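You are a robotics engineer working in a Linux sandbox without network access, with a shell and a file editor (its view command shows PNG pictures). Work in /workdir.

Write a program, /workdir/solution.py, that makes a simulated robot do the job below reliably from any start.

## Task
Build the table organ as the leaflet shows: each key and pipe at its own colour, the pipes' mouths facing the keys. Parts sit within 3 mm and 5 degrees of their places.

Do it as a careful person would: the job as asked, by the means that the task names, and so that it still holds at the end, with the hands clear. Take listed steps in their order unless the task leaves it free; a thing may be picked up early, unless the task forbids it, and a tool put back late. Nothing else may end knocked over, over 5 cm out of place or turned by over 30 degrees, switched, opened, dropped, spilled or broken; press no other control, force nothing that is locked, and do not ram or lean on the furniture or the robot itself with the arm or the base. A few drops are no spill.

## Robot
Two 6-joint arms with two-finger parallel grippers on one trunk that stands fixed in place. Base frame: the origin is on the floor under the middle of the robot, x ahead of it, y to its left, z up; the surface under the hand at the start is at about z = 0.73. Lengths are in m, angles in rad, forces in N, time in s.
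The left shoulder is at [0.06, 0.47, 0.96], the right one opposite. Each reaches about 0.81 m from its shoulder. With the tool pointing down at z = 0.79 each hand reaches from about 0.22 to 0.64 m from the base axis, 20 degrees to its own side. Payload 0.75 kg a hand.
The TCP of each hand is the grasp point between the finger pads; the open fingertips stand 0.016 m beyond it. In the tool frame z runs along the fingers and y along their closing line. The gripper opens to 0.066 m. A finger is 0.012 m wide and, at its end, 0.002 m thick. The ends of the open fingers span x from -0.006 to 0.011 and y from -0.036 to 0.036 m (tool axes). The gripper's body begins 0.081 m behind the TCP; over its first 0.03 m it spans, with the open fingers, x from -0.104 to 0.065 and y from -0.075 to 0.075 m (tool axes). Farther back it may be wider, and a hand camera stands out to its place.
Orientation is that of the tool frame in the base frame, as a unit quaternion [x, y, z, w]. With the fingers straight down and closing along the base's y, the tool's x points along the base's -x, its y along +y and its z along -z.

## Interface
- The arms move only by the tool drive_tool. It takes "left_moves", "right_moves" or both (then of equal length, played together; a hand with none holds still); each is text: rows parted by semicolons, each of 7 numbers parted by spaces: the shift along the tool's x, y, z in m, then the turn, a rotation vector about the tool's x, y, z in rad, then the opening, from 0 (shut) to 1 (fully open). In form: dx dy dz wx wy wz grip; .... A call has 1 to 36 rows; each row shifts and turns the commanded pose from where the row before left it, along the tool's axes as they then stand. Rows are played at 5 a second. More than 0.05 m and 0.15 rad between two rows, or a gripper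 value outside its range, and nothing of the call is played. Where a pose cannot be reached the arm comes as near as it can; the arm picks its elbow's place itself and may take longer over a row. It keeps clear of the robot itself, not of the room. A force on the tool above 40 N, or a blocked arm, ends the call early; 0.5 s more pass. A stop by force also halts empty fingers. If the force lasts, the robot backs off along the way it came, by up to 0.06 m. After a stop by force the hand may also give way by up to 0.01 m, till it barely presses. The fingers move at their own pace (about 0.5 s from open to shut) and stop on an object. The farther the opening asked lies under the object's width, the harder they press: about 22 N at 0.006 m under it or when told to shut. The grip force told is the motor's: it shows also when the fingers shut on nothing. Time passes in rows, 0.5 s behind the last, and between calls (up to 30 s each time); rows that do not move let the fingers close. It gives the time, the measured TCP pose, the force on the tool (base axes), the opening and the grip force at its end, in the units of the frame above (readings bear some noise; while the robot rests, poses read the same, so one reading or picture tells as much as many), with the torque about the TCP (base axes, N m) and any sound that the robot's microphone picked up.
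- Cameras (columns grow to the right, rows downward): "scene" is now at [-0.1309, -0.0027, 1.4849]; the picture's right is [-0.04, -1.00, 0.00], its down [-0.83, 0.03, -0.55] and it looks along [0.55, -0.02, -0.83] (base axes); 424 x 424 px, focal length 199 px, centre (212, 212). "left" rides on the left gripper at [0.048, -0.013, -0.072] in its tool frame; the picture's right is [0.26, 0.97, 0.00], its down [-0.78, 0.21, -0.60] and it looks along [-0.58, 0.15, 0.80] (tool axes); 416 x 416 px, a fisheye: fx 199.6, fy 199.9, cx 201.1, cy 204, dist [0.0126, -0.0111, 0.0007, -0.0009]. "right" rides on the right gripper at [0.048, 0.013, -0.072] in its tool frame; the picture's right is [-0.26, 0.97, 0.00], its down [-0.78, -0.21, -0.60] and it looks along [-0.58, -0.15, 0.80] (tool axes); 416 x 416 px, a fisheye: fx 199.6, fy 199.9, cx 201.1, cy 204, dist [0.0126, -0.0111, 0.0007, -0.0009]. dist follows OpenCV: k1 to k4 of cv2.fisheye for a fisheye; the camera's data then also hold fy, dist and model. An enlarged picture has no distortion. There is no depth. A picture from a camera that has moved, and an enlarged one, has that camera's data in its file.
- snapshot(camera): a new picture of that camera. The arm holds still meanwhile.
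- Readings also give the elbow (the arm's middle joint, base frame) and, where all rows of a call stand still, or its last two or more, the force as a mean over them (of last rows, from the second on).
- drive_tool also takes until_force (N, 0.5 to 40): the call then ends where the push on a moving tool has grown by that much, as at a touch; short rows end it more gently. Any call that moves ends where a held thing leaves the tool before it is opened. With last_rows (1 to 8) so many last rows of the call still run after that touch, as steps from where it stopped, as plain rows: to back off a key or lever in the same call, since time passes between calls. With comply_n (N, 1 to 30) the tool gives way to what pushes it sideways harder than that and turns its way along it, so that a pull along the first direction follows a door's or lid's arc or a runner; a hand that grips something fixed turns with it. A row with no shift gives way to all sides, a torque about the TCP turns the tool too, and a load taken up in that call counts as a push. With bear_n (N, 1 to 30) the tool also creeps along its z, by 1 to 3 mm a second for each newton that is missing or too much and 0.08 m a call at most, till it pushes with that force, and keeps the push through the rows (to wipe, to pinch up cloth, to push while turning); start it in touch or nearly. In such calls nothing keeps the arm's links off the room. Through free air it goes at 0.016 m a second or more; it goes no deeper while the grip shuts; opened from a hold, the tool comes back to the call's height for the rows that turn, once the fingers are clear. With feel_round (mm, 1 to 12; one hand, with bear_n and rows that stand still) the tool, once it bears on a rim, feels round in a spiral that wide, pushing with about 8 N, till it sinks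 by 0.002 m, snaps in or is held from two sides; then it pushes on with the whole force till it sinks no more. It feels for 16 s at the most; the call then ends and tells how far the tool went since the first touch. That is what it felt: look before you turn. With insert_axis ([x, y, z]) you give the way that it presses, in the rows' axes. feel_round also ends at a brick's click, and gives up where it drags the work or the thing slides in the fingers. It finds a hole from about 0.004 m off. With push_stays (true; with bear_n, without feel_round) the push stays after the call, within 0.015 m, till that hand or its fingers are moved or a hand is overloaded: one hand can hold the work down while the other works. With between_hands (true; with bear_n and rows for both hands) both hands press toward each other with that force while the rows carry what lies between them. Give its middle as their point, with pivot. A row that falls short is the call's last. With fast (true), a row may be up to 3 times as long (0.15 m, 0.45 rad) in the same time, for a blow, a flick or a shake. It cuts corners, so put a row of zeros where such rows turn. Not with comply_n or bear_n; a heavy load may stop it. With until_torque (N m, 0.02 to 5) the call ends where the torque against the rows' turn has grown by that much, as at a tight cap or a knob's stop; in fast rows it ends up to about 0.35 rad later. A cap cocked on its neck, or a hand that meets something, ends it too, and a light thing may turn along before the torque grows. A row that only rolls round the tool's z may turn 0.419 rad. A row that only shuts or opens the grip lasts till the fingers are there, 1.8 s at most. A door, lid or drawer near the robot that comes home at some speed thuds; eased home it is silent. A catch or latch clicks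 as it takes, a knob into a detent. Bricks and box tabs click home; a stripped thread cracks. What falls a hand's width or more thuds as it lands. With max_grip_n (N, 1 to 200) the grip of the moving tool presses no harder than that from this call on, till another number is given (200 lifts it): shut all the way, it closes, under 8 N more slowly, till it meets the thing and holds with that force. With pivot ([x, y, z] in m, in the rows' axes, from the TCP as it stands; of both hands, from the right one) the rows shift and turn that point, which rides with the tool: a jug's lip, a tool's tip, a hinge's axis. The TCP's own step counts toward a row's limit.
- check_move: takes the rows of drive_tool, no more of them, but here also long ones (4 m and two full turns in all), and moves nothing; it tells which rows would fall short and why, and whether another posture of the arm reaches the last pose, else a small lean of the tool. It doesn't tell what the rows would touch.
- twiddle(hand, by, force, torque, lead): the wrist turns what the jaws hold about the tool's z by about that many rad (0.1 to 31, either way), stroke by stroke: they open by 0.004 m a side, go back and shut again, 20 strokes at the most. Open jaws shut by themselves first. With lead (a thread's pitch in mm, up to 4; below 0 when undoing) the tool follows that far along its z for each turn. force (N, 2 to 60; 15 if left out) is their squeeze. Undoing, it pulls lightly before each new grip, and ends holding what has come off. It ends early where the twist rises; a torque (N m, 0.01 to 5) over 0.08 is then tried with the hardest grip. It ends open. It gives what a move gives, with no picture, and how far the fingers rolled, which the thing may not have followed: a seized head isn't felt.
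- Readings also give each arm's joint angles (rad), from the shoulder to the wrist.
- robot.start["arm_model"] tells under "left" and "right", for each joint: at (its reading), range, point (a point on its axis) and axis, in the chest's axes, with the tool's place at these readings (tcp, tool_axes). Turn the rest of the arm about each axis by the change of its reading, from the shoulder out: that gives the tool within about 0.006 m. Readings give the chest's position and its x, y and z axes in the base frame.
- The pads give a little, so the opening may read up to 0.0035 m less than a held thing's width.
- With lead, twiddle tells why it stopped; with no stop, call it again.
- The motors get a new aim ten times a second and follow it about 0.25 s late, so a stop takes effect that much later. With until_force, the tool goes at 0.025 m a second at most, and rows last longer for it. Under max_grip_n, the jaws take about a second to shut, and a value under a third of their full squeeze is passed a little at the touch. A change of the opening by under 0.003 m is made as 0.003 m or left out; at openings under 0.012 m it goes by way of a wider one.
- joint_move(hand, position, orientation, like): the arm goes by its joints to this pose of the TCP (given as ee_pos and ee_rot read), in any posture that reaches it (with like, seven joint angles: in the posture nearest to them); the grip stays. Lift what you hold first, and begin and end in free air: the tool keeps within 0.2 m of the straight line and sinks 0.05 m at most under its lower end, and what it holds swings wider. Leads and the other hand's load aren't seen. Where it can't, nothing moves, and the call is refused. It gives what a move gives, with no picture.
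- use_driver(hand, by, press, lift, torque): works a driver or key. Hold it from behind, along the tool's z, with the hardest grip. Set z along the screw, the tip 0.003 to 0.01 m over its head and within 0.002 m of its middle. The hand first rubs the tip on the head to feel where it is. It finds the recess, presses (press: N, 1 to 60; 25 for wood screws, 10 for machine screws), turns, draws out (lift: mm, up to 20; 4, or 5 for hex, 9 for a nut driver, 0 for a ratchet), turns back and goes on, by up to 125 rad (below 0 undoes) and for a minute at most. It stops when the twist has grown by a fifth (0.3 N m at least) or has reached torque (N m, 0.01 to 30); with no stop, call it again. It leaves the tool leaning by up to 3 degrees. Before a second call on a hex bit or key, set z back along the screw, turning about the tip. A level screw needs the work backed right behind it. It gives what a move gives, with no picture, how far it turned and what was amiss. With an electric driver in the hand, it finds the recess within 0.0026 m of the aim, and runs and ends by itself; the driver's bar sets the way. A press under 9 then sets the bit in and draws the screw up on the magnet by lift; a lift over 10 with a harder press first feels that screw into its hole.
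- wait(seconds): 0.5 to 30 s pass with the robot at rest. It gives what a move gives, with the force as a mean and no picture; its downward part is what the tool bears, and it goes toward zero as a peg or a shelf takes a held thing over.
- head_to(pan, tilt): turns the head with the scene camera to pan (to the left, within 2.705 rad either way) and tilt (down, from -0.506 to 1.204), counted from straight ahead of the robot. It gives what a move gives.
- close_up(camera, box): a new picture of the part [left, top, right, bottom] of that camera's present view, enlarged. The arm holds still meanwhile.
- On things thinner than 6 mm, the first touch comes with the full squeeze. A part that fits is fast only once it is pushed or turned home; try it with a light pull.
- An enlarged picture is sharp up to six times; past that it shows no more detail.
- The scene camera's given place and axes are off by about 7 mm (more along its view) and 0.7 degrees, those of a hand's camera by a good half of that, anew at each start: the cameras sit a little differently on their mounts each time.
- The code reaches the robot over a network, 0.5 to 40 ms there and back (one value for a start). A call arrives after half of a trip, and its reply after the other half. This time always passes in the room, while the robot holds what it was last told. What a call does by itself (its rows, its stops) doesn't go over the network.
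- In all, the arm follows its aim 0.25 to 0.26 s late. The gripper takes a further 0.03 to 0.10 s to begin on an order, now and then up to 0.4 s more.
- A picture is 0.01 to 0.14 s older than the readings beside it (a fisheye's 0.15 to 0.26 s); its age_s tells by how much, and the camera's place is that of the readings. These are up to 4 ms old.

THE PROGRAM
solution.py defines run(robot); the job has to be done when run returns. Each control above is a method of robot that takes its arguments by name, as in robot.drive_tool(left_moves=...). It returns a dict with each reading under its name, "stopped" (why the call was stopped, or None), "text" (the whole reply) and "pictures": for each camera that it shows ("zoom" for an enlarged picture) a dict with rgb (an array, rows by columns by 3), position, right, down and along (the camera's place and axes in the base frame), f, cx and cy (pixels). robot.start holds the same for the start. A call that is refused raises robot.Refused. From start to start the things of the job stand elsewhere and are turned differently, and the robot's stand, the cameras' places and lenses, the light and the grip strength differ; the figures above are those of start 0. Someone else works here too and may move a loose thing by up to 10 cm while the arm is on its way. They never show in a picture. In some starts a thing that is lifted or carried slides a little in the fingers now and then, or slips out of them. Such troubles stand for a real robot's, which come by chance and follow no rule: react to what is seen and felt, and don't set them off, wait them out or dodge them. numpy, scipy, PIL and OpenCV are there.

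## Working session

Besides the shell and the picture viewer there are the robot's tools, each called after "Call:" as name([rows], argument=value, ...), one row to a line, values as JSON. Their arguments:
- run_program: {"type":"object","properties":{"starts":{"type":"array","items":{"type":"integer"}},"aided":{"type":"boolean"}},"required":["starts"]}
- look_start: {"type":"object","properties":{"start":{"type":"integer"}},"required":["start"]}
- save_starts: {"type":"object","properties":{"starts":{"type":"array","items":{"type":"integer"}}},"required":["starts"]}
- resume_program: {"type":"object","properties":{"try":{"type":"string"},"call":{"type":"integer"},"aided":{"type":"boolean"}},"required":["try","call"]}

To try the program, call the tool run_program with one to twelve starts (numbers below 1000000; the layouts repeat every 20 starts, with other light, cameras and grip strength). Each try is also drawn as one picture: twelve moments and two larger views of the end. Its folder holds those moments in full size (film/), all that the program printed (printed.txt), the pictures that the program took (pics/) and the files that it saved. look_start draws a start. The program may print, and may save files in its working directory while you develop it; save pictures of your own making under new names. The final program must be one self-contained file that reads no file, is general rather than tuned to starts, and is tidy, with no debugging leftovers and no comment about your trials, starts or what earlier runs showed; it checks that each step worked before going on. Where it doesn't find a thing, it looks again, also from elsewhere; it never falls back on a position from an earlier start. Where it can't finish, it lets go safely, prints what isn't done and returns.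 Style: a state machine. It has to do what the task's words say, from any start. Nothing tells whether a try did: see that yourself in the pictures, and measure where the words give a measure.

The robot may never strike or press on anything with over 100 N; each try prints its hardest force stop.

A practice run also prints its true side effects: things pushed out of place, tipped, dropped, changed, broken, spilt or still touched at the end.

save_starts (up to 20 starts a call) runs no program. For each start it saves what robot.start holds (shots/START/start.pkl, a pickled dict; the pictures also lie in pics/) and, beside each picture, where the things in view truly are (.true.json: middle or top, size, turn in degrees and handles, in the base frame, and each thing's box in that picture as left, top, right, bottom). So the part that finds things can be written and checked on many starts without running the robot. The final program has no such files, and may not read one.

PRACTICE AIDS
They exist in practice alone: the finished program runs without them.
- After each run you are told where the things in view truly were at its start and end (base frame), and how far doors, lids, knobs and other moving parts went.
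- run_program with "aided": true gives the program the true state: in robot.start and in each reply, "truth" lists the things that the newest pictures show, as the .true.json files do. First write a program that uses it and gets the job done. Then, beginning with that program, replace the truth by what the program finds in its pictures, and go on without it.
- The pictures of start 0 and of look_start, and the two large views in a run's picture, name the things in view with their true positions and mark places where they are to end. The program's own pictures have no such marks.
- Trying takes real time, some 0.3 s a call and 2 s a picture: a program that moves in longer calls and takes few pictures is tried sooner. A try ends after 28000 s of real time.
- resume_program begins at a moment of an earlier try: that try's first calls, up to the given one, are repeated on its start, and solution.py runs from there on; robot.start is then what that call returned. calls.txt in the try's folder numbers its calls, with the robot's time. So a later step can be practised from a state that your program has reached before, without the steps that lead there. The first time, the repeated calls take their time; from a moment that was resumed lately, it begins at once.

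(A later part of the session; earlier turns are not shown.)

```bash
cd /workdir && cat parts/25_things.py parts/40_arm.py
```

```text
class Grasp:
    """A tool pose in a part's frame, the part's width between the fingers, and how awkward the hold is.

    A grasp that leans off the part's faces holds it askew, somewhere between itself and the grasp square.
    """

    def __init__(self, T, width, cost=0.0):
        self.T, self.width, self.cost, self.square = T, width, cost, self
        self.body = apply(T, -0.1 * Z)

    @property
    def leans(self):
        return self.square is not self


def grasps_on(spots, axis, width, approach, tilts, leans=()):
    """Grasps that close along an axis, or lean off it, with the fingertips as deep as the spots (mm, with a cost)."""
    found = []
    for (spot, cost), tilt, closing in product(spots, tilts, (axis, -axis)):
        for lean in (0, *leans):
            turn = Rotation.from_rotvec(np.cross(axis, approach) * lean * DEG) * Rotation.from_rotvec(axis * tilt * DEG)
            y, z = turn.apply([closing, approach])
            R = np.column_stack([np.cross(y, z), y, z])
            corner = 5.2 * abs(np.sin(tilt * DEG)) + 0.3 * width * abs(np.sin(lean * DEG))
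            T = pose(R, (spot - corner * approach) * MM - R @ FINGERTIP)
            found.append(Grasp(T, width * MM, cost + (tilt / 70) ** 2 + abs(lean) / 8))
            if lean:
                found[-1].square = found[-2].square
    return found


class Rest:
    """A way to rest, and the patch of paint (at mark, in mm) by which the thing is then found."""

    def __init__(self, R, height, paint, mark, axis=None, length=0):
        self.T, self.paint, self.mark = pose(R, Z * height * MM), paint, np.array(mark) * MM
        self.axis, self.length = axis, length * MM


class Thing:
    """Something on the table. T is its pose in the base frame, or None while that isn't known.

    rests are the ways in which it is laid out, falls those in which it may land. Once it has been
    lost from sight after being handled, it is unsure which of its look-alike turns, the twins, it has.
    not_at are the poses at which it seemed to be, but couldn't be taken.
    """

    def __init__(self, name, shape, rests, falls=()):
        self.name, self.shape, self.rests, self.falls = name, shape, rests, list(falls)
        self.surface = shape.boxes.surface(0.015)
        self.long = np.ptp(self.surface[:, 0]) > 0.3
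        self.T, self.handled, self.unsure, self.twins, self.not_at = None, False, False, [], []

    def boxes(self):
        return Boxes() if self.T is None else self.shape.boxes.moved(self.T)

    def extent(self, T):
        points = apply(T, self.surface)
        return np.array([points.min(0), points.max(0)])


class Part(Thing):
    """A thing with a home (in the chest's frame), which its feet enter straight down over depth.

    seat is its pose on the chest once it is built in. spare grasps serve when it has fallen over.
    core is a point midway between each pair of faces that the fingers may grip.
    """

    def __init__(self, kind, name, shape, rests, falls, home, depth, feet, grasps, spare, core, turns=()):
        super().__init__(name, shape, rests, falls)
        self.core = np.array(core) * MM
        self.twins = [pose(R, self.core - R @ self.core) for R in turns]
        self.kind, self.depth, self.feet, self.grasps, self.spare = kind, depth * MM, np.array(feet) * MM, grasps, spare
        self.square = [g for g in grasps if not g.leans]
        self.homes = [flat(*np.array(home) * MM, yaw) for yaw in ((0, np.pi) if kind == "bridge" else (0,))]
        self.seat, self.step = None, 0

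    def home_near(self, D):
        return min(self.homes, key=lambda home: apart(home, D)[1])

    def locks(self, other):
        """Whether this part, once seated, keeps another from being lifted out."""
        return self.name == "key rail" and other.kind == "key" or self.kind == "pipe" and other.name == "pipe rack"

    def squared(self, T):
        """The tool pose T on this part as the flat pads make it: square to two faces, with the part in their middle."""
        line, tip = max((X, Y, Z, -X, -Y, -Z), key=lambda axis: axis @ T[:3, 1]), apply(T, FINGERTIP)
        R = Rotation.align_vectors([line], [T[:3, 1]])[0].as_matrix() @ T[:3, :3]
        return pose(R, tip + line * (line @ (self.core - tip)) - R @ FINGERTIP)


def make_chest():
    return Thing("chest", chest_shape(), [Rest(np.eye(3), CHEST_HEIGHT, "teak", (0, 0, -8), X, 360)])


def wall_grasps():
    """Grasps of the chest by the wall between a slot and the end beside it."""
    spots = [((side * (SLOT_X + 11.7), y, -7), 0) for side in (-1, 1) for y in (RAIL_Y, RACK_Y)]
    return grasps_on(spots, X, 10.6, -Z, (0, -15, 15, -30, 30))


def make_stand():
    return Thing("pipe stand", stand_shape(), [Rest(np.eye(3), 0, "oak", (0, 0, 30), X, 230)])


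def camera_height(grasp):
    return apply(grasp.T, CAMERA_MOUNTS["left"][:3, 3] * (1, 0, 1))[2]


def make_key(i):
    """From a grasp that holds the hand's camera low, little but the key's end is seen."""
    colour, tilts, along = COLOURS[i], (0, -12, 12, -24, 24, -34, 34, -44, 44), (-32, -14, 10, 32)
    grasps = grasps_on([((0, y, 4.5), abs(y) / 200) for y in along], X, 20, -Z, tilts, (-12, 12))
    for end in (-1, 1):
        grasps += grasps_on([((0, 32 * end, 4.5), 0.2)], X, 20, -Z, (-54 * end, -64 * end))
    for grasp in grasps:
        grasp.cost += max(0, 2 - camera_height(grasp) / 0.03) ** 2
    grasps = [grasp for grasp in grasps if camera_height(grasp.square) > 0.028]
    spare = grasps_on([((0, y, 11), 0) for y in along], X, 20, Z, tilts[:7])
    for side in (-1, 1):
        spare += grasps_on([((-5 * side, y, 7), 0) for y in (-28, 10, 32)], Z, 15, -side * X, tilts[:7])
    rests = [Rest(np.eye(3), 0, colour, (0, y, 11), Y, length) for y, length in ((17, 55), (8, 80))]
    falls = [Rest(Ry(side * 90 * DEG), 10, colour, (-6 * side, 0, 7), Y, 88) for side in (-1, 1)]
    falls.append(Rest(Ry(np.pi), 15.5, colour, (0, 0, 3), Y, 88))
    return Part("key", colour + " key", key_shape(colour), rests, falls, (NOTE_X[i], KEY_Y, 0), 12,
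                [(0, 2, 0), (0, 32, 0)], grasps, spare, (0, 0, 7.3), (Rx(np.pi), Ry(np.pi), Rz(np.pi)))


def make_bridge(name, paint, legs, height, y, **finish):
    tilts, along = (0, -15, 15, -30, 30, -42, 42, -52, 52), (0, -36, 36, -72, 72)
    grasps = grasps_on([((x, 0, legs - 4), (x / 80) ** 2) for x in along], Y, 32, -Z, tilts, (-12, 12))
    spare = grasps_on([((x, 0, height - 2.5), (x / 80) ** 2) for x in along], Y, 32, Z, tilts[:5])
    for side in (-1, 1):
        spots = [((x, -4 * side, (legs + height) / 2), (x / 80) ** 2) for x in along]
        spare += grasps_on(spots, Z, height - legs, -side * Y, tilts[:5])
    rests = [Rest(np.eye(3), 0, paint, (0, 0, height - 2), X, 328)]
    falls = [Rest(Rx(side * 90 * DEG), 16, paint, (0, 6 * side, height - 4), X, 328) for side in (-1, 1)]
    falls.append(Rest(Rx(np.pi), height, paint, (0, 0, legs + 2), X, 304))
    return Part("bridge", name, bridge_shape(paint, legs, height, **finish), rests, falls, (0, y, -10), 10,
                [-SLOT_X * X, SLOT_X * X], grasps, spare, (0, 0, (legs + height) / 2))


def make_pipe(i):
    colour, width, height = COLOURS[i], PIPE_WIDTHS[i], PIPE_HEIGHTS[i]
    tilts = (0, -20, 20, -35, 35, -50, 50, -65, 65, -80, 80)
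    spots = [((0, 0, height - d), d / 200) for d in (20, 40, 62)]
    grasps = grasps_on(spots, X, width, -Z, tilts) + grasps_on(spots, Y, width, -Z, tilts)
    for side in (-1, 1):
        shallow = [((0, -4.5 * side, height - d), 0.3) for d in (20, 40)]
        grasps += grasps_on(shallow, X, width, -Z, side * np.array([50, 65, 80]))
    spare = []
    for axis, approach in ((X, Y), (X, -Y), (Y, X), (Y, -X)):
        spots = [(z * Z + (width / 2 - 6) * approach, 0) for z in (75, height / 2 + 23, height - 20)]
        spare += grasps_on(spots, axis, width, approach, tilts[:5])
    rests = [Rest(np.eye(3), 6, colour, (0, -width / 2, height - 11), None, width)]
    falls = [Rest(Rx(90 * DEG) @ Rz(k * 90 * DEG), width / 2, "pine", (0, 0, height / 2 + 23), Z, height - 46) for k in range(4)]
    return Part("pipe", colour + " pipe", pipe_shape(colour, width, height), rests, falls, (NOTE_X[i], RACK_Y, -10), 40,
                [(0, 0, 0), (0, 0, 30)], grasps, spare, (0, 0, 0), [Rz(k * 90 * DEG) for k in (1, 2, 3)])


def make_parts():
    """All parts, in the leaflet's order and numbered by its steps."""
    rail = make_bridge("key rail", "black", 27, 37, RAIL_Y, rounding=0.45)
    rack = make_bridge("pipe rack", "pine", 32, 40, RACK_Y, hole=15.8)
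    keys, pipes = [make_key(i) for i in range(8)], [make_pipe(i) for i in range(8)]
    steps = keys[:4], keys[4:], [rail], [rack], pipes[:4], pipes[4:]
    for number, step in enumerate(steps):
        for part in step:
            part.step = number
    return sum(steps, [])
# ---------------------------------------------------------------- moving an arm

READING_STEP = 2 * np.pi / 4096
FRICTION = np.array([1.5, 1.1, 2.0, 3.0, 6.0, 3.0]) * 1e-3
FRICTION_PER_LOAD = np.array([0, 1.7, 1.6, 0, 0, 0]) * 1e-3
SAG_PER_LOAD = np.array([0, 2.95, 1.8, 0, 5.0, 0]) * 1e-3
LONGEST_MOVE = np.array([0.7, 0.7, 0.7, 1.0, 0.9, 1.8])
STRAIGHT_WRIST = 0.15
STRAIGHT_ELBOW = 0.25
FOLDED = (-0.6, 1.9, 0.0, 1.2, 0.0)


class Trouble(Exception):
    """A step didn't work."""


def allowed(q, margin=0.0):
    return bool((q > LOWEST - margin).all() and (q < HIGHEST + margin).all())


def partway(a, b, t):
    """Joint angles between two others, kept off the straight wrist, where a pose doesn't tell the two rolls apart."""
    q = a + (b - a) * t
    q[4] = np.copysign(max(abs(q[4]), STRAIGHT_WRIST), q[4])
    return q


def gravity_load(side, q):
    """Rough torques (N m) that the arm's weight puts on its joints."""
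    shoulder, (elbow, wrist, T) = shoulder_of(side), chain(side, q)
    across, forearm = Rz(SIDES[side] * q[0]) @ Y, (wrist - elbow) / FOREARM
    roll = SIDES[side] * forearm
    pitch = Rotation.from_rotvec(q[3] * roll).apply(across)
    joints = ((shoulder, Z), (shoulder, across), (elbow, across), (wrist, roll), (wrist, pitch), (wrist, SIDES[side] * T[:3, 2]))
    weights = ((1, 10, (shoulder + elbow) / 2), (2, 8, (elbow + wrist) / 2), (5, 9, apply(T, (-0.02, 0, -0.12))))
    return np.array([sum(w * np.cross(axis, Z) @ (centre - point) for last, w, centre in weights if j <= last)
                     for j, (point, axis) in enumerate(joints)])


def limb_box(a, b):
    return Boxes([pose(Rotation.align_vectors([b - a], [Z])[0].as_matrix(), (a + b) / 2)],
                 [(0.85 * LIMB_RADIUS, 0.85 * LIMB_RADIUS, np.linalg.norm(b - a) / 2)])


def arm_boxes(side, q, opening):
    elbow, wrist, T = chain(side, q)
    return (HAND_BODY + finger_boxes(opening)).moved(T) + limb_box(shoulder_of(side), elbow) + limb_box(elbow, wrist)


def arm_room(side, q, points, obstacles, limit):
    """The clearance of the forearm and of points that ride with the tool, also from each other."""
    elbow, wrist, T = chain(side, q)
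    bones, along = np.linspace(elbow, wrist, 11), (wrist - elbow) / FOREARM
    outer = apply(T, points[points[:, 2] > -0.146]) - elbow
    aside = np.linalg.norm(outer - np.clip(outer @ along, 0, FOREARM - 0.04)[:, None] * along, axis=1)
    return min(obstacles.clearance(apply(T, points), limit), obstacles.clearance(bones, limit + LIMB_RADIUS) - LIMB_RADIUS,
               3 * (aside.min() - LIMB_RADIUS))


class Arm:
    """One arm. Its joint angles q are the readings plus the calibrated offsets."""

    def __init__(self, robot, side):
        self.robot, self.side = robot, side
        self.mount = CAMERA_MOUNTS[side]
        self.offset, self.trim = np.zeros(6), np.zeros((2, 6))
        self.read = self.command = np.array(robot.start[side + "_joint angles"])[JOINTS] + READING_STEP / 2
        self.opening = self.width = robot.start[side + "_gripper_width"]
        self.way, self.settled = np.zeros(6), True
        self.part = self.grasp = self.planned = None
        self.learnt_at = self.read

    @property
    def q(self):
        return self.read + self.offset

    @property
    def T(self):
        return tool_at(self.side, self.q)

    def boxes(self):
        return arm_boxes(self.side, self.q, self.width)

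    def points(self):
        """Points of the hand and of what it holds, in the tool frame."""
        load = [apply(inv(self.grasp), self.part.surface)] if self.part else []
        return np.vstack([HAND_POINTS, finger_points(self.width)] + load)

    def note(self, reply):
        self.read = np.array(reply[self.side + "_joint angles"])[JOINTS] + READING_STEP / 2
        self.width = reply[self.side + "_gripper_width"]
        if self.part:
            self.part.T = self.T @ inv(self.grasp)

    def nearby(self, T, like):
        return [q for q in postures(self.side, T) if np.abs(q - like).max() < 1.3 and allowed(q, RESERVE)]

    def solve(self, T, like=None):
        """The joint angles for T that are nearest to like, or to the present ones."""
        like = self.q if like is None else like
        found = self.nearby(T, like)
        if not found:
            raise Trouble(f"the {self.side} arm can't reach there")
        return min(found, key=lambda q: np.abs(q - like).sum())

    def aim(self, q, way):
        """The command that brings the joints to rest at q when each arrives in its direction way."""
        load = gravity_load(self.side, q)
        lead = way * (FRICTION + FRICTION_PER_LOAD * np.abs(load)) - SAG_PER_LOAD * load
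        command = q - self.offset + lead + self.trim[(way > 0).astype(int), range(6)]
        return np.clip(command, LOWEST - 1.3 * RESERVE, HIGHEST + 1.3 * RESERVE)

    def move(self, q, way=None, splits=4):
        """One move by the joints, toward q. If it is refused, it is made in halves, and a short one as a row."""
        before = self.q
        way = np.where(q > before, 1.0, -1.0) if way is None else way
        command = self.aim(q, way)
        T = tool_at(self.side, command)
        try:
            reply = self.robot.joint_move(hand=self.side, position=T[:3, 3].tolist(), like=np.insert(command, 2, 0).tolist(),
                                          orientation=Rotation.from_matrix(T[:3, :3]).as_quat().tolist())
        except self.robot.Refused as refusal:
            if np.abs(q - before).max() < 0.15:
                self.drive([command])
            elif splits:
                self.move(partway(before, q, 0.5), splits=splits - 1)
                self.move(q, way, splits - 1)
            else:
                raise Trouble(f"a move of the {self.side} arm was refused: {refusal}")
        else:
            self.arrive(reply, command)
        self.way = way
        if np.abs(q - self.q).max() > 0.08:
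            raise Trouble(f"the {self.side} arm fell short")

    def arrive(self, reply, command):
        self.note(reply)
        self.command, self.settled = self.read if reply["stopped"] else command, False
        if reply["stopped"]:
            raise Trouble(f"the {self.side} arm was stopped: {reply['stopped']}")

    def unlock(self):
        """Frees an elbow that has passed through its straight posture, which only one long move does."""
        if self.q[2] < STRAIGHT_ELBOW:
            self.move(np.r_[self.q[0], FOLDED], splits=0)

    def settle(self):
        if not self.settled:
            self.note(self.robot.wait(seconds=0.5))
            self.settled = True

    def step(self, q, way=None):
        """Moves to q and comes to rest. What a joint misses by is learnt for its next move in that direction."""
        before = self.q
        self.move(q, way)
        self.settle()
        learn = np.flatnonzero(self.way * (self.q - before) > (3e-3 if way is None else -1e-3))
        gain = 0.5 if np.abs(q - self.learnt_at).max() < 0.1 else 0.8
        self.trim[(self.way[learn] > 0).astype(int), learn] += gain * (q - self.q)[learn]
        self.trim, self.learnt_at = np.clip(self.trim, -0.02, 0.02), q

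    def follow(self, path):
        for q in path:
            start = self.q
            count = max(1, int(np.ceil(np.abs((q - start) / LONGEST_MOVE).max())))
            for k in range(1, count):
                self.move(partway(start, q, k / count))
            self.move(q)

    def way_between(self, start, end):
        """The direction in which each joint turns, all in all, when the tool goes from start to end."""
        q = self.solve(start)
        return np.where(self.solve(end, q) > q, 1.0, -1.0)

    def approach(self, T, direction, way):
        """Comes to T with every joint arriving in its direction way, which makes small corrections exact."""
        q = self.solve(T)
        behind = way * (q - self.q)
        if (behind < np.where(way == self.way, -0.4e-3, 2e-3)).any():
            self.move(self.solve(shift(*-0.004 * direction) @ T, q) - 4e-3 * way)
        self.step(q, way)

    def drive(self, commands):
        """Plays rows through the given joint commands."""
        poses = [tool_at(self.side, self.command)]
        for T in (tool_at(self.side, c) for c in commands):
            last, count = poses[-1], int(max(np.array(apart(poses[-1], T)) / (0.04, 0.12))) + 1
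            poses += [between(last, T, k / count) for k in range(1, count + 1)]
        grip = min(self.opening / FULL_OPENING, 1)
        rows = [" ".join(f"{v:.6f}" for v in (*to_twist(inv(A) @ B), grip)) for A, B in zip(poses, poses[1:])]
        self.arrive(self.robot.drive_tool(**{self.side + "_moves": "; ".join(rows)}), commands[-1])

    def glide(self, goal, pace=0.012, way=None):
        """A straight move of the tool to goal, by at most pace a row."""
        start, q = self.T, self.q
        distance, angle = apart(start, goal)
        count = int(np.clip(np.ceil(max(distance / pace, angle / 0.08)), 1, 30))
        path = [q] + [q := self.solve(between(start, goal, k / count), q) for k in range(1, count + 1)]
        ways = [np.where(b > a, 1.0, -1.0) if way is None else way for a, b in zip(path, path[1:])]
        self.way = ways[-1]
        self.drive([self.aim(q, w) for q, w in zip(path, ways[:1] + ways)])

    def feel_in(self):
        """Presses the held part down and feels round until it sinks."""
        reply = self.robot.drive_tool(**{self.side + "_moves": "0 0 0 0 0 0 0; 0 0 0 0 0 0 0"}, bear_n=10, feel_round=3,
                                      insert_axis=(-Z @ self.T[:3, :3]).tolist())
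        self.note(reply)
        if reply["stopped"]:
            self.command = self.read
        self.drive([self.aim(self.solve(raised(self.T, -0.002)), self.way)] * 2)

    def grip(self, opening):
        self.opening = min(opening, FULL_OPENING)
        self.drive([self.command] * 2)
```

```bash
cd /workdir && cat parts/30_vision.py; cat v2.sh v.sh; ls runs | tail -14
```

```text
# ---------------------------------------------------------------- seeing

def tone(rgb):
    """Two log colour ratios and the log brightness of white-balanced colours."""
    r, g, b = np.moveaxis(np.log(np.asarray(rgb, np.float32) + 0.03), -1, 0)
    return np.stack([r - g, b - (r + g) / 2, (r + g + b) / 3], -1)


PAINT_TONE = tone(np.array([p[0] for p in PAINTS.values()]) / 100)
PAINT_RANGE = np.array([p[1] for p in PAINTS.values()], np.float32)


def likeness(tones, paint, palest=0.6, gloom=0.0):
    """How well tones agree with a paint (0 to 1). Shade, more of it in gloom, and some paleness are forgiven."""
    u, v, light = np.moveaxis(tones, -1, 0)
    u0, v0, light0 = np.moveaxis(PAINT_TONE[paint], -1, 0)
    du, dv, shade, glare = np.moveaxis(PAINT_RANGE[paint], -1, 0)
    strength = np.clip((u * u0 + v * v0) / (u0 * u0 + v0 * v0 + 1e-6), palest, 1)
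    bright = np.maximum(light - light0, 0) / glare + np.maximum(light0 - gloom - light, 0) / shade
    return np.exp(-0.5 * (((u - strength * u0) / du) ** 2 + ((v - strength * v0) / dv) ** 2 + bright ** 2))


def paint_table():
    """For each colour, in steps of 1/32 of white, the paint that it is most like, or -1."""
    tones = tone(np.moveaxis(np.indices((40, 40, 40)), 0, -1) / 32 + 1 / 64)
    scores = np.array([likeness(tones, p, palest=0.85) for p in range(PAINT["hole"])])
    return np.where(scores.max(0) > 0.15, scores.argmax(0), -1).astype(np.int8)


PAINT_TABLE = paint_table()
BOX_EDGES = np.array([np.roll((a, b, c), k) for k in range(3) for a in (-1, 1) for b in (-1, 1) for c in np.linspace(-1, 1, 9)])


def white_of(rgb):
    """The colour of the lit table and walls in a picture."""
    p = np.asarray(rgb)[::3, ::3].reshape(-1, 3).astype(float)
    top = p.max(1)
    p = p[(top - p.min(1) < 0.25 * top) & (top > 0.5 * np.percentile(top, 95))]
    lo, hi = np.percentile(p.sum(1), [55, 90])
    return np.median(p[(p.sum(1) >= lo) & (p.sum(1) <= hi)], 0)


class View:
    """A white-balanced picture with its lens, and the camera's pose T with its spread cov."""

    def __init__(self, picture, white):
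        self.picture = picture
        self.image = cv2.GaussianBlur((np.asarray(picture["rgb"]) / white).astype(np.float32), (0, 0), 0.6)
        self.tones = tone(self.image)
        self.labels = PAINT_TABLE[tuple(np.moveaxis(np.minimum(self.image * 32, 39).astype(int), -1, 0))]
        self.focal = np.array([picture["f"], picture.get("fy", picture["f"])], float)
        self.centre = np.array([picture["cx"], picture["cy"]], float) - PIXEL_ORIGIN
        self.dist = picture.get("dist")
        self.from_afar = self.dist is None
        axes = np.array([picture["right"], picture["down"], picture["along"]]).T
        self.T = self.read = pose(Rotation.from_matrix(axes).as_matrix(), picture["position"])
        self.cov = spread(8, 0.7)

    def project(self, c):
        if self.dist is None:
            return self.centre + self.focal * c[..., :2] / np.maximum(c[..., 2:], 1e-4)
        r = np.hypot(c[..., 0], c[..., 1]) + 1e-12
        t = np.minimum(np.arctan2(r, c[..., 2]), 1.7)
        t2, k = t * t, self.dist
        scale = t * (1 + t2 * (k[0] + t2 * (k[1] + t2 * (k[2] + t2 * k[3])))) / r
        return self.centre + self.focal * c[..., :2] * scale[..., None]

    def on_level(self, uv, z):
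        """Where the rays of pixels meet the level z."""
        ray = (np.asarray(uv) - self.centre) / self.focal
        if self.dist is not None:
            angle = np.minimum(np.linalg.norm(ray, axis=-1, keepdims=True) + 1e-9, 1.4)
            ray = ray * np.tan(angle) / angle
        ray = ray @ self.T[:3, :2].T + self.T[:3, 2]
        return self.T[:3, 3] + ray * (z - self.T[2, 3]) / np.minimum(ray[..., 2:], -0.02)

    def behind(self, boxes):
        """The pixels that boxes (in the base frame) take up."""
        mask = np.zeros(self.labels.shape, np.uint8)
        for T, half in zip(inv(self.T) @ boxes.T, boxes.half):
            points = apply(T, BOX_EDGES * half)
            points = points[points[:, 2] > 0.15 * np.linalg.norm(points, axis=1)]
            if len(points):
                cv2.fillConvexPoly(mask, cv2.convexHull(self.project(points).round().astype(np.int32)), 1)
        return mask > 0

    def blobs(self, paint, ignore, gap):
        """The pixels of each patch of a paint. Patches that are nearer to each other than gap count as one."""
        mask = cv2.morphologyEx(((self.labels == PAINT[paint]) & ~ignore).astype(np.uint8), cv2.MORPH_OPEN, np.ones((3, 3)))
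        _, index, stats, _ = cv2.connectedComponentsWithStats(cv2.dilate(mask, np.ones((gap, gap))))
        index *= mask
        patches = [np.argwhere(index[y:y + h, x:x + w] == k)[:, ::-1] + (x, y) for k, (x, y, w, h, _) in enumerate(stats) if k]
        return [pixels for pixels in patches if len(pixels) >= 12]

    def shows(self, paint, point, radius):
        """Whether there is some of a paint within a radius of a point in the base frame."""
        c = apply(inv(self.T), point)
        (u, v), r = self.project(c).astype(int), int(self.focal[0] * radius / np.linalg.norm(c)) + 1
        return c[2] > 0 and (self.labels[max(v - r, 0):max(v + r, 0), max(u - r, 0):max(u + r, 0)] == PAINT[paint]).sum() >= 10

    def covers(self, uv, border=4):
        h, w = self.image.shape[:2]
        ok = (uv[..., 0] > border) & (uv[..., 0] < w - border) & (uv[..., 1] > border) & (uv[..., 1] < h - border)
        if self.dist is not None:
            ray = (uv - self.centre) / self.focal
            angle = np.linalg.norm(ray, axis=-1)
            ahead_of_hand = 0.8 * np.cos(angle) - 0.6 * ray[..., 1] * np.sinc(angle / np.pi)
            ok &= (angle < FISHEYE_RIM) & (ahead_of_hand > 0.075)
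        return ok

    def sample(self, layer, uv):
        """Interpolated values of a layer at pixels uv (rows by columns by 2)."""
        return cv2.remap(layer, np.ascontiguousarray(uv, np.float32), None, cv2.INTER_LINEAR,
                         borderMode=cv2.BORDER_REPLICATE)


class Outline:
    """The edge points of a shape that a camera sees when the shape is at T in its frame.

    The points of one edge err alike, so those of a long edge weigh less.
    """

    def __init__(self, view, shape, T, cover, spacing=3.0):
        eye = inv(T)[:3, 3] - shape.points
        eye /= np.linalg.norm(eye, axis=1, keepdims=True)
        facing = np.einsum("nsk,nk->ns", shape.normals, eye)
        c = apply(T, shape.points)
        uv = view.project(c)
        along = view.project(c + 1e-4 * shape.tangents @ T[:3, :3].T) - uv
        pixels = np.linalg.norm(along, axis=1) / 1e-4 * EDGE_STEP
        every = np.maximum(1, np.round(spacing / np.maximum(pixels, 1e-3)))
        keep = (facing.max(1) > 0.15) & view.covers(uv) & (shape.ranks % every == 0) & (c[:, 2] > 0.01)
        keep = np.flatnonzero(keep & ~(shape.smooth & (facing.min(1) > 0.08)))
        outside = shape.points[keep] + 0.4 * MM * (shape.normals[keep].sum(1) + eye[keep])
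        keep = keep[~(shape.boxes.moved(T) + cover).hide(apply(T, outside))]
        main = (facing[keep, 1] > facing[keep, 0]).astype(int)
        self.index = keep
        edge = np.cumsum(shape.ranks == 0)[keep]
        self.weight = 1 / (1 + np.bincount(edge)[edge] * spacing / EDGE_RUN) / EDGE_NOISE ** 2
        self.points, self.uv = shape.points[keep], uv[keep]
        self.gloom = np.interp(np.linalg.norm(c[keep], axis=1), *HAND_SHADOW)
        self.inner = shape.paints[keep, main]
        self.outer = np.where(facing[keep, 1 - main] > 0.08, shape.paints[keep, 1 - main], -1)
        self.grazing = np.abs(facing[keep, 1 - main] - 0.07) < 0.06
        normal = along[keep, ::-1] * [1, -1]
        normal /= np.linalg.norm(normal, axis=1, keepdims=True) + 1e-12
        into = view.project(c[keep] + 1e-4 * shape.inward[keep, main] @ T[:3, :3].T) - self.uv
        self.normal = normal * -np.sign((normal * into).sum(1))[:, None]

    def agreement(self, inner, outer):
        """How much the tones on the two sides (points along the last axis but one) look like the edge."""
        known = self.outer >= 0
        step = inner - outer
        size = (step ** 2).sum(-1)
        expected = PAINT_TONE[self.inner] - PAINT_TONE[self.outer]
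        right_way = ~known | (self.inner == self.outer) | ((step * expected).sum(-1) > 0)
        beyond = np.where(known, likeness(outer, self.outer, gloom=self.gloom), 1 - 0.7 * likeness(outer, self.inner))
        return np.sqrt(likeness(inner, self.inner, gloom=self.gloom) * beyond) * right_way * size / (size + 0.02)


class Fit:
    """A shape's pose in a camera's frame, with the information and support that the picture gives.

    share is the part of the outline that was found, least_share that of the edges which tell of its worst direction.
    """

    def __init__(self, T, info, prior, stiffness, found, seen, least_share=0.0):
        self.T, self.info, self.cov, self.found = T, info, np.linalg.inv(info + stiffness), found
        away = to_twist(inv(prior) @ T)
        self.share, self.surprise = found / max(seen, 1), away @ stiffness @ away
        self.score, self.least_share = found * self.share, least_share


def rough_score(view, shape, T, cover):
    """How much of a shape's outline at T has the right paint just inside it and another outside."""
    line = Outline(view, shape, T, cover, spacing=4.0)
    if len(line.points) < 8:
        return 0.0
    limit = np.array(view.labels.shape[::-1]) - 1
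    inner, outer = (view.labels[tuple(np.clip(line.uv + s * line.normal, 0, limit).round().astype(int).T[::-1])] for s in (-3, 5))
    return np.mean((inner == line.inner) * np.where((outer != line.inner) | (line.outer == line.inner), 1.0, 0.4))


def search(view, shape, T, cov, cover, rng):
    """The pose within the spread cov around T whose edges agree best with the picture's colours."""
    root = np.linalg.cholesky(cov + 1e-14 * np.eye(6))
    best, scale = np.zeros((1, 6)), 1.25
    for count, reach in ((1500, 4.0), (500, 3.0), (400, 2.5), (300, 2.0), (200, 2.0)):
        line = Outline(view, shape, T @ from_twist(root @ best[0]), cover, spacing=6.0)
        if len(line.points) < 8:
            break
        trials = best[rng.integers(len(best), size=count)] + scale * rng.standard_normal((count, 6))
        trials[:len(best)] = best
        xi = trials @ root.T
        turns = T[:3, :3] @ Rotation.from_rotvec(xi[:, 3:]).as_matrix()
        uv = view.project(line.points @ turns.transpose(0, 2, 1) + apply(T, xi[:, :3])[:, None])
        inner, outer = (view.sample(view.tones, uv + s * reach * line.normal) for s in (-1, 1))
        useful = line.inner != line.outer
        score = (line.agreement(inner, outer) * view.covers(uv, 0)) @ useful / max(useful.sum(), 1)
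        best = trials[np.argsort(0.002 * (trials ** 2).sum(1) - score)[:12]]
        scale *= 0.42
    return T @ from_twist(root @ best[0])


def edge_offsets(view, line, reach):
    """For each outline point: how far along its normal the picture's edge is, and how sure that is."""
    steps = np.arange(-np.ceil(reach) - 2.5, np.ceil(reach) + 2.51, 0.5)
    uv = line.uv + steps[:, None, None] * line.normal
    side = line.normal[:, ::-1] * [1, -1]
    profile = sum(view.sample(view.image, uv + s * side) for s in (-1, 0, 1)) / 3
    tones = tone(profile)
    slope = np.linalg.norm(profile[6:-2] - profile[2:-6], axis=-1)
    before, here, after = slope[:-2], slope[1:-1], slope[2:]
    peak = (here >= before) & (here > after) & (here > 0.02)
    offset = steps[5:-5, None] + 0.25 * (before - after) / np.minimum(before - 2 * here + after, -1e-9)
    quality = line.agreement(tones[1:-9], tones[9:-1]) * peak
    pick = (quality * np.exp(-np.minimum(offset / reach, 9) ** 2)).argmax(0)
    n = np.arange(len(pick))
    shaded = (likeness(tones[len(steps) // 2 - 4], BLACK) > 0.4) & (line.inner != BLACK)
    return offset[pick, n], quality[pick, n], shaded


def edge_jacobian(view, line, T):
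    """How far each outline point moves along its normal for a small twist of the shape."""
    c = apply(T, line.points)
    uv = view.project(c)
    pull = np.stack([((view.project(c + 1e-6 * a) - uv) * line.normal).sum(1) for a in T[:3, :3].T], 1) / 1e-6
    return np.hstack([pull, np.cross(line.points, pull)])


def refine(view, shape, T, prior, cov, cover, reaches=(4.0, 2.5, 1.5, 1.2)):
    """Draws a shape's outline onto the picture's edges, held to the pose prior by the spread cov."""
    stiffness = np.linalg.inv(cov + 1e-14 * np.eye(6))
    fit = Fit(T, np.zeros((6, 6)), prior, stiffness, 0, 0)
    for reach in reaches:
        line = Outline(view, shape, T, cover)
        if len(line.points) < 8:
            break
        offset, quality, shaded = edge_offsets(view, line, reach)
        J = edge_jacobian(view, line, T)
        weight = np.clip(2 * quality - 0.2, 0, 1) * np.where(line.grazing, 0.2, 1) * line.weight
        offset = np.where(weight > 0, offset, 0)
        away, xi = to_twist(inv(prior) @ T), np.zeros(6)
        for width in np.geomspace(reach, max(0.3 * reach, 0.45), 5):
            w = weight / (1 + ((offset - J @ xi) / width) ** 2) ** 2
            info = J.T @ (J * w[:, None])
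            xi = np.linalg.solve(info + stiffness, J.T @ (w * offset) - stiffness @ away)
        T = T @ from_twist(xi)
        counts = (line.inner != line.outer) & ~shaded
        agree = (quality > 0.2) & (np.abs(offset - J @ xi) < 1.0)
        shown, due = (stiffness + J.T @ (J * (line.weight * which)[:, None]) for which in (agree & counts, counts))
        least_share = np.linalg.eigvals(np.linalg.solve(due, shown)).real.min()
        fit = Fit(T, info, prior, stiffness, int((agree & counts).sum()), int(counts.sum()), least_share)
    return fit


def locate(view, shape, T, cov, cover, tries=2):
    """Finds a shape that is expected at T (camera frame) within the spread cov."""
    fits = [refine(view, shape, T, T, cov, cover)]
    rng = np.random.default_rng(0)
    for _ in range(tries):
        if max(f.share for f in fits) > 0.88:
            break
        fits.append(refine(view, shape, search(view, shape, T, cov, cover, rng), T, cov, cover))
    return max(fits, key=lambda f: f.score * np.exp(-f.surprise / 80))


def slid(view, shape, fit, cov, cover):
    """A long, even shape still fits fairly well after it has been moved along itself. Tries it all along that line."""
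    T = max((fit.T @ shift(x) for x in np.arange(-0.12, 0.121, 0.003)), key=lambda T: rough_score(view, shape, T, cover))
    other = refine(view, shape, T, T, cov, cover)
    return other if other.share > fit.share + 0.05 and other.found > fit.found else fit
#!/bin/bash
# v2.sh RUN START: terse log
W=400 /workdir/v.sh $1 $2 | grep -vE "^ [0-9]+ \[|onchest.*[0-9] $" | sed -E 's/ q\[[^]]*\]//g; s/ cost/ c/g; s/tip//g; s/right \[/R[/g; s/left \[/L[/g; s/; the commanded pose.*//; s/ x\[[^]]* (-?)[0-9.]+\]/ x\1/g; s/gap/g/g; s/joint_move it found.*//; s/ off \[.*//' | cut -c1-${W:-130}
#!/bin/bash
# v.sh RUN_startS-or-RUN: compact log
d=$(ls -d /workdir/runs/$(printf %03d $1)_start${2:-*} | head -1)
cat $d/full.txt | sed -e 's/\[ */[/g; s/ *\]/]/g; s/\. / /g; s/\.\]/]/g; s/  */ /g; s/-0 /0 /g; s/-0\]/0]/g' | cut -c1-${W:-170}
031_start114
031_start118
032_start104
032_start105
032_start106
032_start110
032_start115
032_start116
032_start120
032_start129
032_start131
032_start134
032_start138
032_start158
```

```bash
cd /workdir && ./v2.sh 32 129 | tail -70 | cut -c1-170
```

```text
 next [1115] R[0 -4 157] z[0 1 -0.2] x g9 c7.45
 nofit 1137 green pipe 0.48 69
 onchest 1143 green pipe [0 -0.2 0.3 1.5 1 0.1] 0.71/55 0.71/55 BAD
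Setback: the green pipe doesn't sit right.
survey [1146] missing [] chest [434.17 -35.12] 0.6
[1149 1258s] green pipe: R[0 -5 156] z[0 0.9 -0.4] x g11 c3.07
 closed [1164] w22.4
 next [1167] R[0 -3 156] z[0 0.9 -0.4] x g5 c6.17
 nofit 1200 green pipe 0.57 43
 onchest 1200 green pipe [-0.5 -2.2 2 -0.5 -0.2 9.4] 0.57/43 0.74/53 BAD
Setback: the green pipe doesn't sit right.
survey [1203] missing [] chest [434.25 -35.09] 0.5
 onchest 1204 yellow pipe [-0.5 -0.2 1.9 0.1 -0.3 5.2] 0.69/50 0.81/57 BAD
 onchest 1209 yellow pipe [0.2 0.7 -1.5 1.3 1.4 1.9] 0.71/45 0.80/52 BAD
Setback: the yellow pipe doesn't sit right.
survey [1216] missing [] chest [434.23 -35.08] 0.5
 closed [1238] w23.4
Setback: the yellow pipe has to be set in anew.
 next [1242] L[1 0 158] z[0.4 0 -0.9] x g14 c0.05 | R[0 6 75] z[0 1 0] x g14 c0.00
 REFUSED 1245 
 closed [1264] w23.4
 next [1272] R[0 7 75] z[0 1 0] x g14 c0.15 | L[0 0 116] z[0 0 -1] x g14 c0.00
 closed [1295] w23.4
 next [1303] L[-1 0 116] z[0 0 -1] x g14 c15.59
 REFUSED 1306 
 REFUSED 1308 
 onchest 1335 orange pipe [0 0.2 0.2 0.1 0.5 4.1] 0.75/55 0.76/56 BAD
 onchest 1335 yellow pipe [0 0 0.1 0.2 0.3 5.3] 0.77/54 0.74/52 BAD
Setback: the yellow pipe doesn't sit right.
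survey [1350] missing [] chest [434.08 -35.21] 0.6
[1353 1496s] yellow pipe: L[0 0 116] z[0 0 -1] x g16 c16.46
 closed [1370] w23.2
 next [1373] L[0 0 116] z[0 0 -1] x g14 c7.72
[1405 1553s] pink pipe: L[0 0 112] z[0 0 -1] x g16 c0.05
 closed [1421] w19.2
 next [1424] L[-1 0 112] z[0 0 -1] x g14 c0.11 | R[2 0 75] z[0.9 0 0.3] x g14 c0.00
 closed [1446] w22.1
 next [1454] R[2 -2 74] z[0.9 0 0.3] x g14 c0.31 | L[0 0 117] z[0 -0.9 -0.4] x g14 c0.00
 closed [1475] w19.4
 next [1483] L[0 -1 117] z[0 -0.9 -0.4] x g14 c0.99
 REFUSED 1484 
 REFUSED 1486 
 REFUSED 1488 
[1519 1684s] purple pipe: L[0 0 117] z[0 0 -1] x g16 c0.05
 closed [1534] w20.0
 next [1537] L[-2 0 116] z[0 0 -1] x g14 c0.16 | R[-5 0 75] z[-1 0 0] x g14 c0.00
 closed [1558] w21.9
 next [1566] R[-5 0 75] z[-1 0 0] x g14 c0.46 | L[0 5 121] z[0 -0.9 -0.4] x- g14 c0.00
 closed [1590] w20.2
 next [1597] L[1 3 122] z[0 -0.9 -0.4] x- g9 c6.19
[1623 1794s] blue pipe: L[0 0 127] z[0 0 -1] x g16 c0.06
 closed [1640] w20.8
 next [1643] L[-1 0 126] z[0 0 -1] x g14 c0.12 | R[5 0 75] z[1 0 0] x- g14 c0.00
 closed [1663] w21.0
 next [1671] R[5 0 75] z[1 0 0] x- g14 c0.29 | L[0 5 131] z[0 -0.8 -0.6] x- g14 c0.00
 closed [1690] w20.8
 next [1698] L[0 5 130] z[0 -0.8 -0.7] x- g9 c3.23
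[1725 1903s] teal pipe: L[0 0 140] z[0 -0.3 -0.9] x g16 c0.58
 closed [1740] w21.6
 next [1743] L[0 0 139] z[0 -0.3 -0.9] x g14 c0.11 | R[5 0 75] z[1 0 0] x- g14 c0.00
 closed [1763] w21.8
 next [1771] R[5 0 74] z[1 0 0] x- g14 c0.48 | L[0 5 123] z[0 -0.9 -0.4] x g14 c0.00
 closed [1791] w21.8
 next [1798] L[0 5 123] z[0 -0.9 -0.4] x g5 c5.20
 REFUSED 1800 
 onchest 1830 teal pipe [-3.9 0.3 -0.1 -0.6 0 0.7] 0.92/107 0.92/108 BAD
 onchest 1837 yellow pipe [-0.1 -0.1 0.2 0.5 0.3 4.7] 0.82/55 0.80/53 BAD
 onchest 1837 pink pipe [-0.2 -3.6 0.6 -1.4 0.3 1] 0.73/33 0.92/44 BAD
Not in place: green pipe.
real 2696s cpu 534s
```

```bash
cd /workdir && W=150 ./v.sh 32 129 | sed -E 's/ q\[[^]]*\]//g' | awk '/rack:/{p=1} p' | sed -n '8,95p'; cat runs/032_start129/printed.txt | tail -30 | cut -c1-200
```

```text
 676 [1.3 0.5 16.2] [1.3 0.7 16.9] rot [0.1 -0.1 0] 0.93 0.92 0.98 0.99 
 681 [-0.6 0.9 15.4] [-0.6 0.4 14.9] rot [0.1 0.1 -0.1] 0.94 0.91 0.90 0.95 
 686 [-0.4 -0.5 16.1] [-0.5 1.2 15.8] rot [-0.1 0.1 0.3] 0.94 0.91 0.95 0.98 
 690 [-0.5 -1 15.6] [-0.5 0.2 14.9] rot [-0.3 0.1 0.2] 0.81 0.81 0.91 0.99 
 695 [0 1.1 15.2] [0 0.2 15.5] rot [0.4 -0.1 -0.2] 0.94 0.89 0.90 0.93 
 700 [1 -0.3 15.3] [1 -0.4 16.3] rot [0 -0.2 0] 0.80 0.80 0.92 0.97 
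 704 [0.4 0.6 0.2] [0.4 0.6 0.3] rot [0 0 0] 0.94 0.95 0.99 0.96 
 onchest 708 pipe rack [0.6 0.7 -0.3 -0.3 0 0] 1.00/433 1.00/435 
 onchest 714 key rail [0.3 0.4 0 -0.1 0 0] 0.83/141 0.86/145 
 onchest 714 pipe rack [0.2 0.7 0.2 -0.1 0 0] 0.99/273 0.99/269 
[717 740s] green pipe: left tip[0 0 153] z[0.3 0 -0.9] x[-0.9 0 -0.3] gap16 cost1.33
 closed [731] w22.4 off [-0.1 0.5 0.3 -0.1 0 0.1]
 next [734] left tip[0 0 152] z[0.3 0 -0.9] x[-0.9 0 -0.3] gap14 cost0.69
 741 [1.4 -0.3 64] [1.5 -0.1 64] rot [-0.4 0.1 0.2] 0.82 0.82 0.95 0.68 
 746 [-1.4 -1.1 49] [-1.3 -1.1 49] rot [0 0.2 -0.2] 0.95 0.87 0.97 0.92 
 750 [1.2 0 44.7] [1.1 0.1 44.7] rot [-0.1 -0.3 0.1] 0.82 0.82 0.96 0.67 
 755 [-0.9 -0.4 45.5] [-1.1 -0.5 45.5] rot [0.1 -0.2 0] 0.79 0.79 0.97 0.81 
 759 [1.1 0.6 0] [1 1 0] rot [-0.7 -0.1 -0.1] 0.78 0.78 0.92 0.81 
 onchest 763 green pipe [0.2 0.2 -0.4 -1.1 0.1 -1.1] 0.62/75 0.62/76 
[766 806s] yellow pipe: left tip[0 0 161] z[0 0.6 -0.8] x[0 0.8 0.6] gap16 cost0.30
 closed [780] w23.2 off [-0.7 1 -0.4 0 -0.4 0]
 next [783] left tip[0 -1 161] z[0 0.6 -0.8] x[0 0.8 0.6] gap14 cost0.01 | right tip[0 6 75] z[0 1 0] x[0 0 1] q[1.1 0.3 2
 closed [805] w23.4 off [-0.3 -0.3 0.3 0.4 -0.1 0.1]
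 next [814] right tip[0 7 75] z[0 1 0] x[0 0 1] gap14 cost0.15 | left tip[0 0 140] z[0.3 0 -0.9] x[-0.9 0 -0.3] q[1 0.6 0.9 0
 REFUSED 816 joint_move it found no way there; nothing moved
 closed [838] w23.2 off [0.3 0.3 -0.5 0 0 0.3]
 next [846] left tip[0 0 140] z[0.3 0 -0.9] x[-0.9 0 -0.3] gap14 cost0.40
 852 [-0.9 1.6 62.7] [-0.7 1.8 62.7] rot [-0.4 0.4 0.2] 0.77 0.77 0.97 0.86 
 857 [-1.9 -2.8 49.5] [-1.7 -2.6 49.5] rot [-0.4 0.4 -0.4] 0.93 0.87 0.97 1.00 
 862 [0.7 0 41.6] [0.6 0 41.6] rot [0.1 -0.1 -0.2] 0.81 0.80 0.99 1.00 
 866 [1.2 -0.3 -0.2] [1 -0.1 -0.2] rot [-0.4 -0.4 -0.3] 0.81 0.85 0.96 0.92 
 onchest 870 yellow pipe [0.2 -0.2 -1 -1.5 0.2 -0.5] 0.77/106 0.67/98 
[873 929s] orange pipe: left tip[0 0 175] z[0.3 0 -0.9] x[-0.9 0 -0.3] gap16 cost0.09
 closed [888] w24.0 off [0.8 0.4 -0.7 -0.1 0 0.1]
 next [891] left tip[-1 0 175] z[0.3 0 -0.9] x[-0.9 0 -0.3] gap14 cost0.42
 900 [-0.1 4.8 59.8] [0.2 4.7 59.8] rot [0.1 0.5 0.8] 0.78 0.76 0.86 0.84 
 905 [-0.9 0.2 49.8] [-0.8 0.2 49.8] rot [0 0.2 0.4] 0.80 0.89 0.89 0.99 
 910 [-1.2 1 44.4] [-1.2 0.8 44.4] rot [0.3 0.1 -0.2] 0.78 0.87 0.88 0.96 
 915 [-0.3 -0.4 45.3] [-0.2 -0.3 45.3] rot [-0.1 0.1 0.2] 0.83 0.89 0.87 0.99 
 919 [1.2 0 0.6] [1.3 -0.1 0.6] rot [0.2 0.2 -0.5] 0.81 0.88 0.85 0.98 
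 onchest 923 orange pipe [0.3 -0.3 -0.6 -1.5 0.6 0.1] 0.80/101 0.80/102 
[926 989s] red pipe: left tip[0 0 192] z[0.3 0 -0.9] x[-0.9 0 -0.3] gap16 cost0.09
 closed [942] w24.8 off [0.4 -0.2 -0.2 -0.2 -0.1 -0.3]
 next [945] left tip[-1 0 191] z[0.3 0 -0.9] x[-0.9 0 -0.3] gap14 cost0.50
 952 [-3 3.4 59.8] [-2.3 3.6 59.8] rot [-0.3 1.4 0.5] 0.82 0.82 0.77 1.00 
 957 [1.4 -0.6 48.3] [1.2 -0.5 48.3] rot [-0.2 -0.4 -0.2] 0.79 0.89 0.87 0.98 
 962 [-0.5 -0.7 47.1] [-0.4 -0.7 47.1] rot [-0.2 0.2 -0.1] 0.78 0.88 0.85 0.91 
 966 [0.8 -0.1 0.8] [0.8 0 0.8] rot [-0.2 -0.1 0.1] 0.80 0.86 0.91 0.94 
 onchest 970 red pipe [0.2 -0.1 -0.5 -1.2 0.3 0.2] 0.78/101 0.77/101 
 onchest 977 key rail [0.3 0.4 0 0 0 0.1] 0.84/143 0.83/141 
 onchest 977 red pipe [0.1 -0.3 0.3 -0.1 0.3 -0.2] 0.89/115 0.89/114 
 onchest 977 orange pipe [0 0 0.1 0.1 0.3 3.6] 0.75/54 0.77/55 
 onchest 977 yellow pipe [0 -0.1 0.1 0.7 0.2 0.6] 0.66/47 0.72/50 
 nofit 977 green pipe 0.48 37
 onchest 977 green pipe [-1.1 -2.7 -22.9 -0.6 -1.5 9.7] 0.48/37 0.67/32 BAD
 onchest 982 green pipe [0.5 2.1 -1.5 1.9 1.3 0.2] 0.64/41 0.76/52 BAD
Setback: the green pipe doesn't sit right.
 nofit 989 green pipe 0.47 33
 nofit 989 green pipe 0.36 34
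 nofit 989 green pipe 0.41 39
 nofit 989 green pipe 0.36 34
 nofit 989 green pipe 0.33 33
survey [989] missing ['green pipe'] chest [434.25 -35.01] 0.6
 found 993 green pipe [417 22 785] [1 0 -1] 0.88
looked [993] missing []
 closed [1016] w22.4 off [0.4 -0.7 -1.2 0.4 -0.2 0]
 1020 [0.2 0.3 0.1] [0.8 0.6 0.1] rot [-0.6 1.1 -0.4] 0.77 0.77 0.86 0.58 
 1024 [-0.8 -4.4 1.3] [-0.8 -3.6 1.3] rot [-1.5 0 0.3] 0.79 0.79 0.87 0.68 
 1028 [0.5 0.8 -0.2] [0.7 0.8 -0.2] rot [-0.1 0.3 -0.6] 0.81 0.81 0.70 0.61 
 straightened [1030] green pipe right tip[0 -5 136] z[0 1 -0.2] x[0 -0.2 -1] gap7 cost3.19
 onchest 1032 green pipe [0.4 1.1 -0.2 -0.7 0.1 -0.3] 0.76/148 0.75/147 
 nofit 1038 green pipe 0.48 38
 onchest 1038 green pipe [-0.4 -1.3 0.7 -0.4 0.2 12] 0.48/38 0.68/46 BAD
Setback: the green pipe doesn't sit right.
survey [1041] missing [] chest [434.24 -35.05] 0.6
[1044 1131s] green pipe: right tip[0 0 156] z[0 1 -0.2] x[0 0.2 1] gap7 cost3.66
 nofit 1051 green pipe 0.46 63
 closed [1060] w22.4 off [0.2 0.2 0 1.3 0.5 0.3]
 next [1063] right tip[0 0 157] z[0 1 -0.2] x[0 0.2 1] gap5 cost6.59
 1067 [0 1.4 63] [-0.1 1.3 63] rot [0.1 -0.3 0] 0.75 0.89 0.94 0.72 
 1071 [-0.6 0.8 50.9] [-0.5 0.8 50.9] rot [-0.1 0.1 -0.1] 0.75 0.87 0.86 0.68 
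 1075 [-0.6 0.7 46] [-0.6 0.6 46] rot [0.1 0 0.2] 0.75 0.88 0.82 0.71 
 1079 [-4.1 -2.7 5.3] [-3.6 -2.2 5.3] rot [-1 1 0.3] 0.84 0.84 1.00 0.73 
 onchest 1083 green pipe [0.1 0.3 0.1 -0.4 -0.1 2.7] 0.77/123 0.78/125 
 nofit 1090 green pipe 0.49 37
 onchest 1090 green pipe [-0.4 -1.5 2.2 -0.4 -0.2 9.7] 0.49/37 0.72/48 BAD
Setback: the green pipe doesn't sit right.
survey [1093] missing [] chest [434.25 -35.04] 0.5
Setback: the pink key can't be taken to its place as it is held.
Setback: the green pipe doesn't sit right.
Setback: the green pipe doesn't sit right.
Setback: the green pipe doesn't sit right.
Setback: the green pipe doesn't sit right.
Setback: the green pipe doesn't sit right.
Setback: the yellow pipe doesn't sit right.
Setback: the yellow pipe has to be set in anew.
Setback: the yellow pipe doesn't sit right.
Not in place: green pipe.
```

```bash
cd /workdir && cat show.py | head -50; python show.py 32.129 977 982 1038 1032 2>&1 | tail -3
```

```text
exec(open('lib.py').read())
import os
_a=sys.argv[1].split('.'); run=sorted(glob.glob('runs/%03d_start%s'%(int(_a[0]),_a[1] if len(_a)>1 else '*')))[0]; L=pickle.load(open(run+'/log.pkl','rb'))
TH={t.name:t for t in make_parts()+[make_chest(),make_stand()]}
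_pc=[int(l.split()[0]) for l in open(run+'/calls.txt') if l.split()[-1] in('snapshot','close_up')]
_pf=[f for f in sorted(glob.glob(run+'/pics/*.png'),key=lambda f:int(os.path.basename(f).split('_')[0])) if not os.path.basename(f).startswith('000')]
assert len(_pc)==len(_pf),(len(_pc),len(_pf))
def picfile(n): return _pf[_pc.index(n)]
def viewof(n):
    f=picfile(n); cam=os.path.basename(f)[:-4].split('_')[1]; cam='scene' if cam=='zoom' else cam
    return View(loadpic(f),L['fits'][0]['white'][cam])
if __name__=='__main__':
    ims=[];names=[]
    for n in map(int,sys.argv[2].split(',')):
        v=viewof(n); F=[f for f in L['fits'] if f['pic']==n]; s=832/v.image.shape[0]
        ims.append(overlay(v,[(TH[f['name']].shape,f['T'],Boxes(*f['cover'])) for f in F],s)); names.append('%d '%n+' '.join('%s %.2f'%(f['name'][:7],f['share']) for f in F))
    c=int(sys.argv[3]) if len(sys.argv)>3 else min(3,len(ims))
    save('tmp/show.png',grid(ims,c,min(832,1500//c),names))
```

```bash
cd /workdir && python show.py 32.129 977,982,1038,1032 2 2>&1 | tail -3
```

```text
(no output)
```

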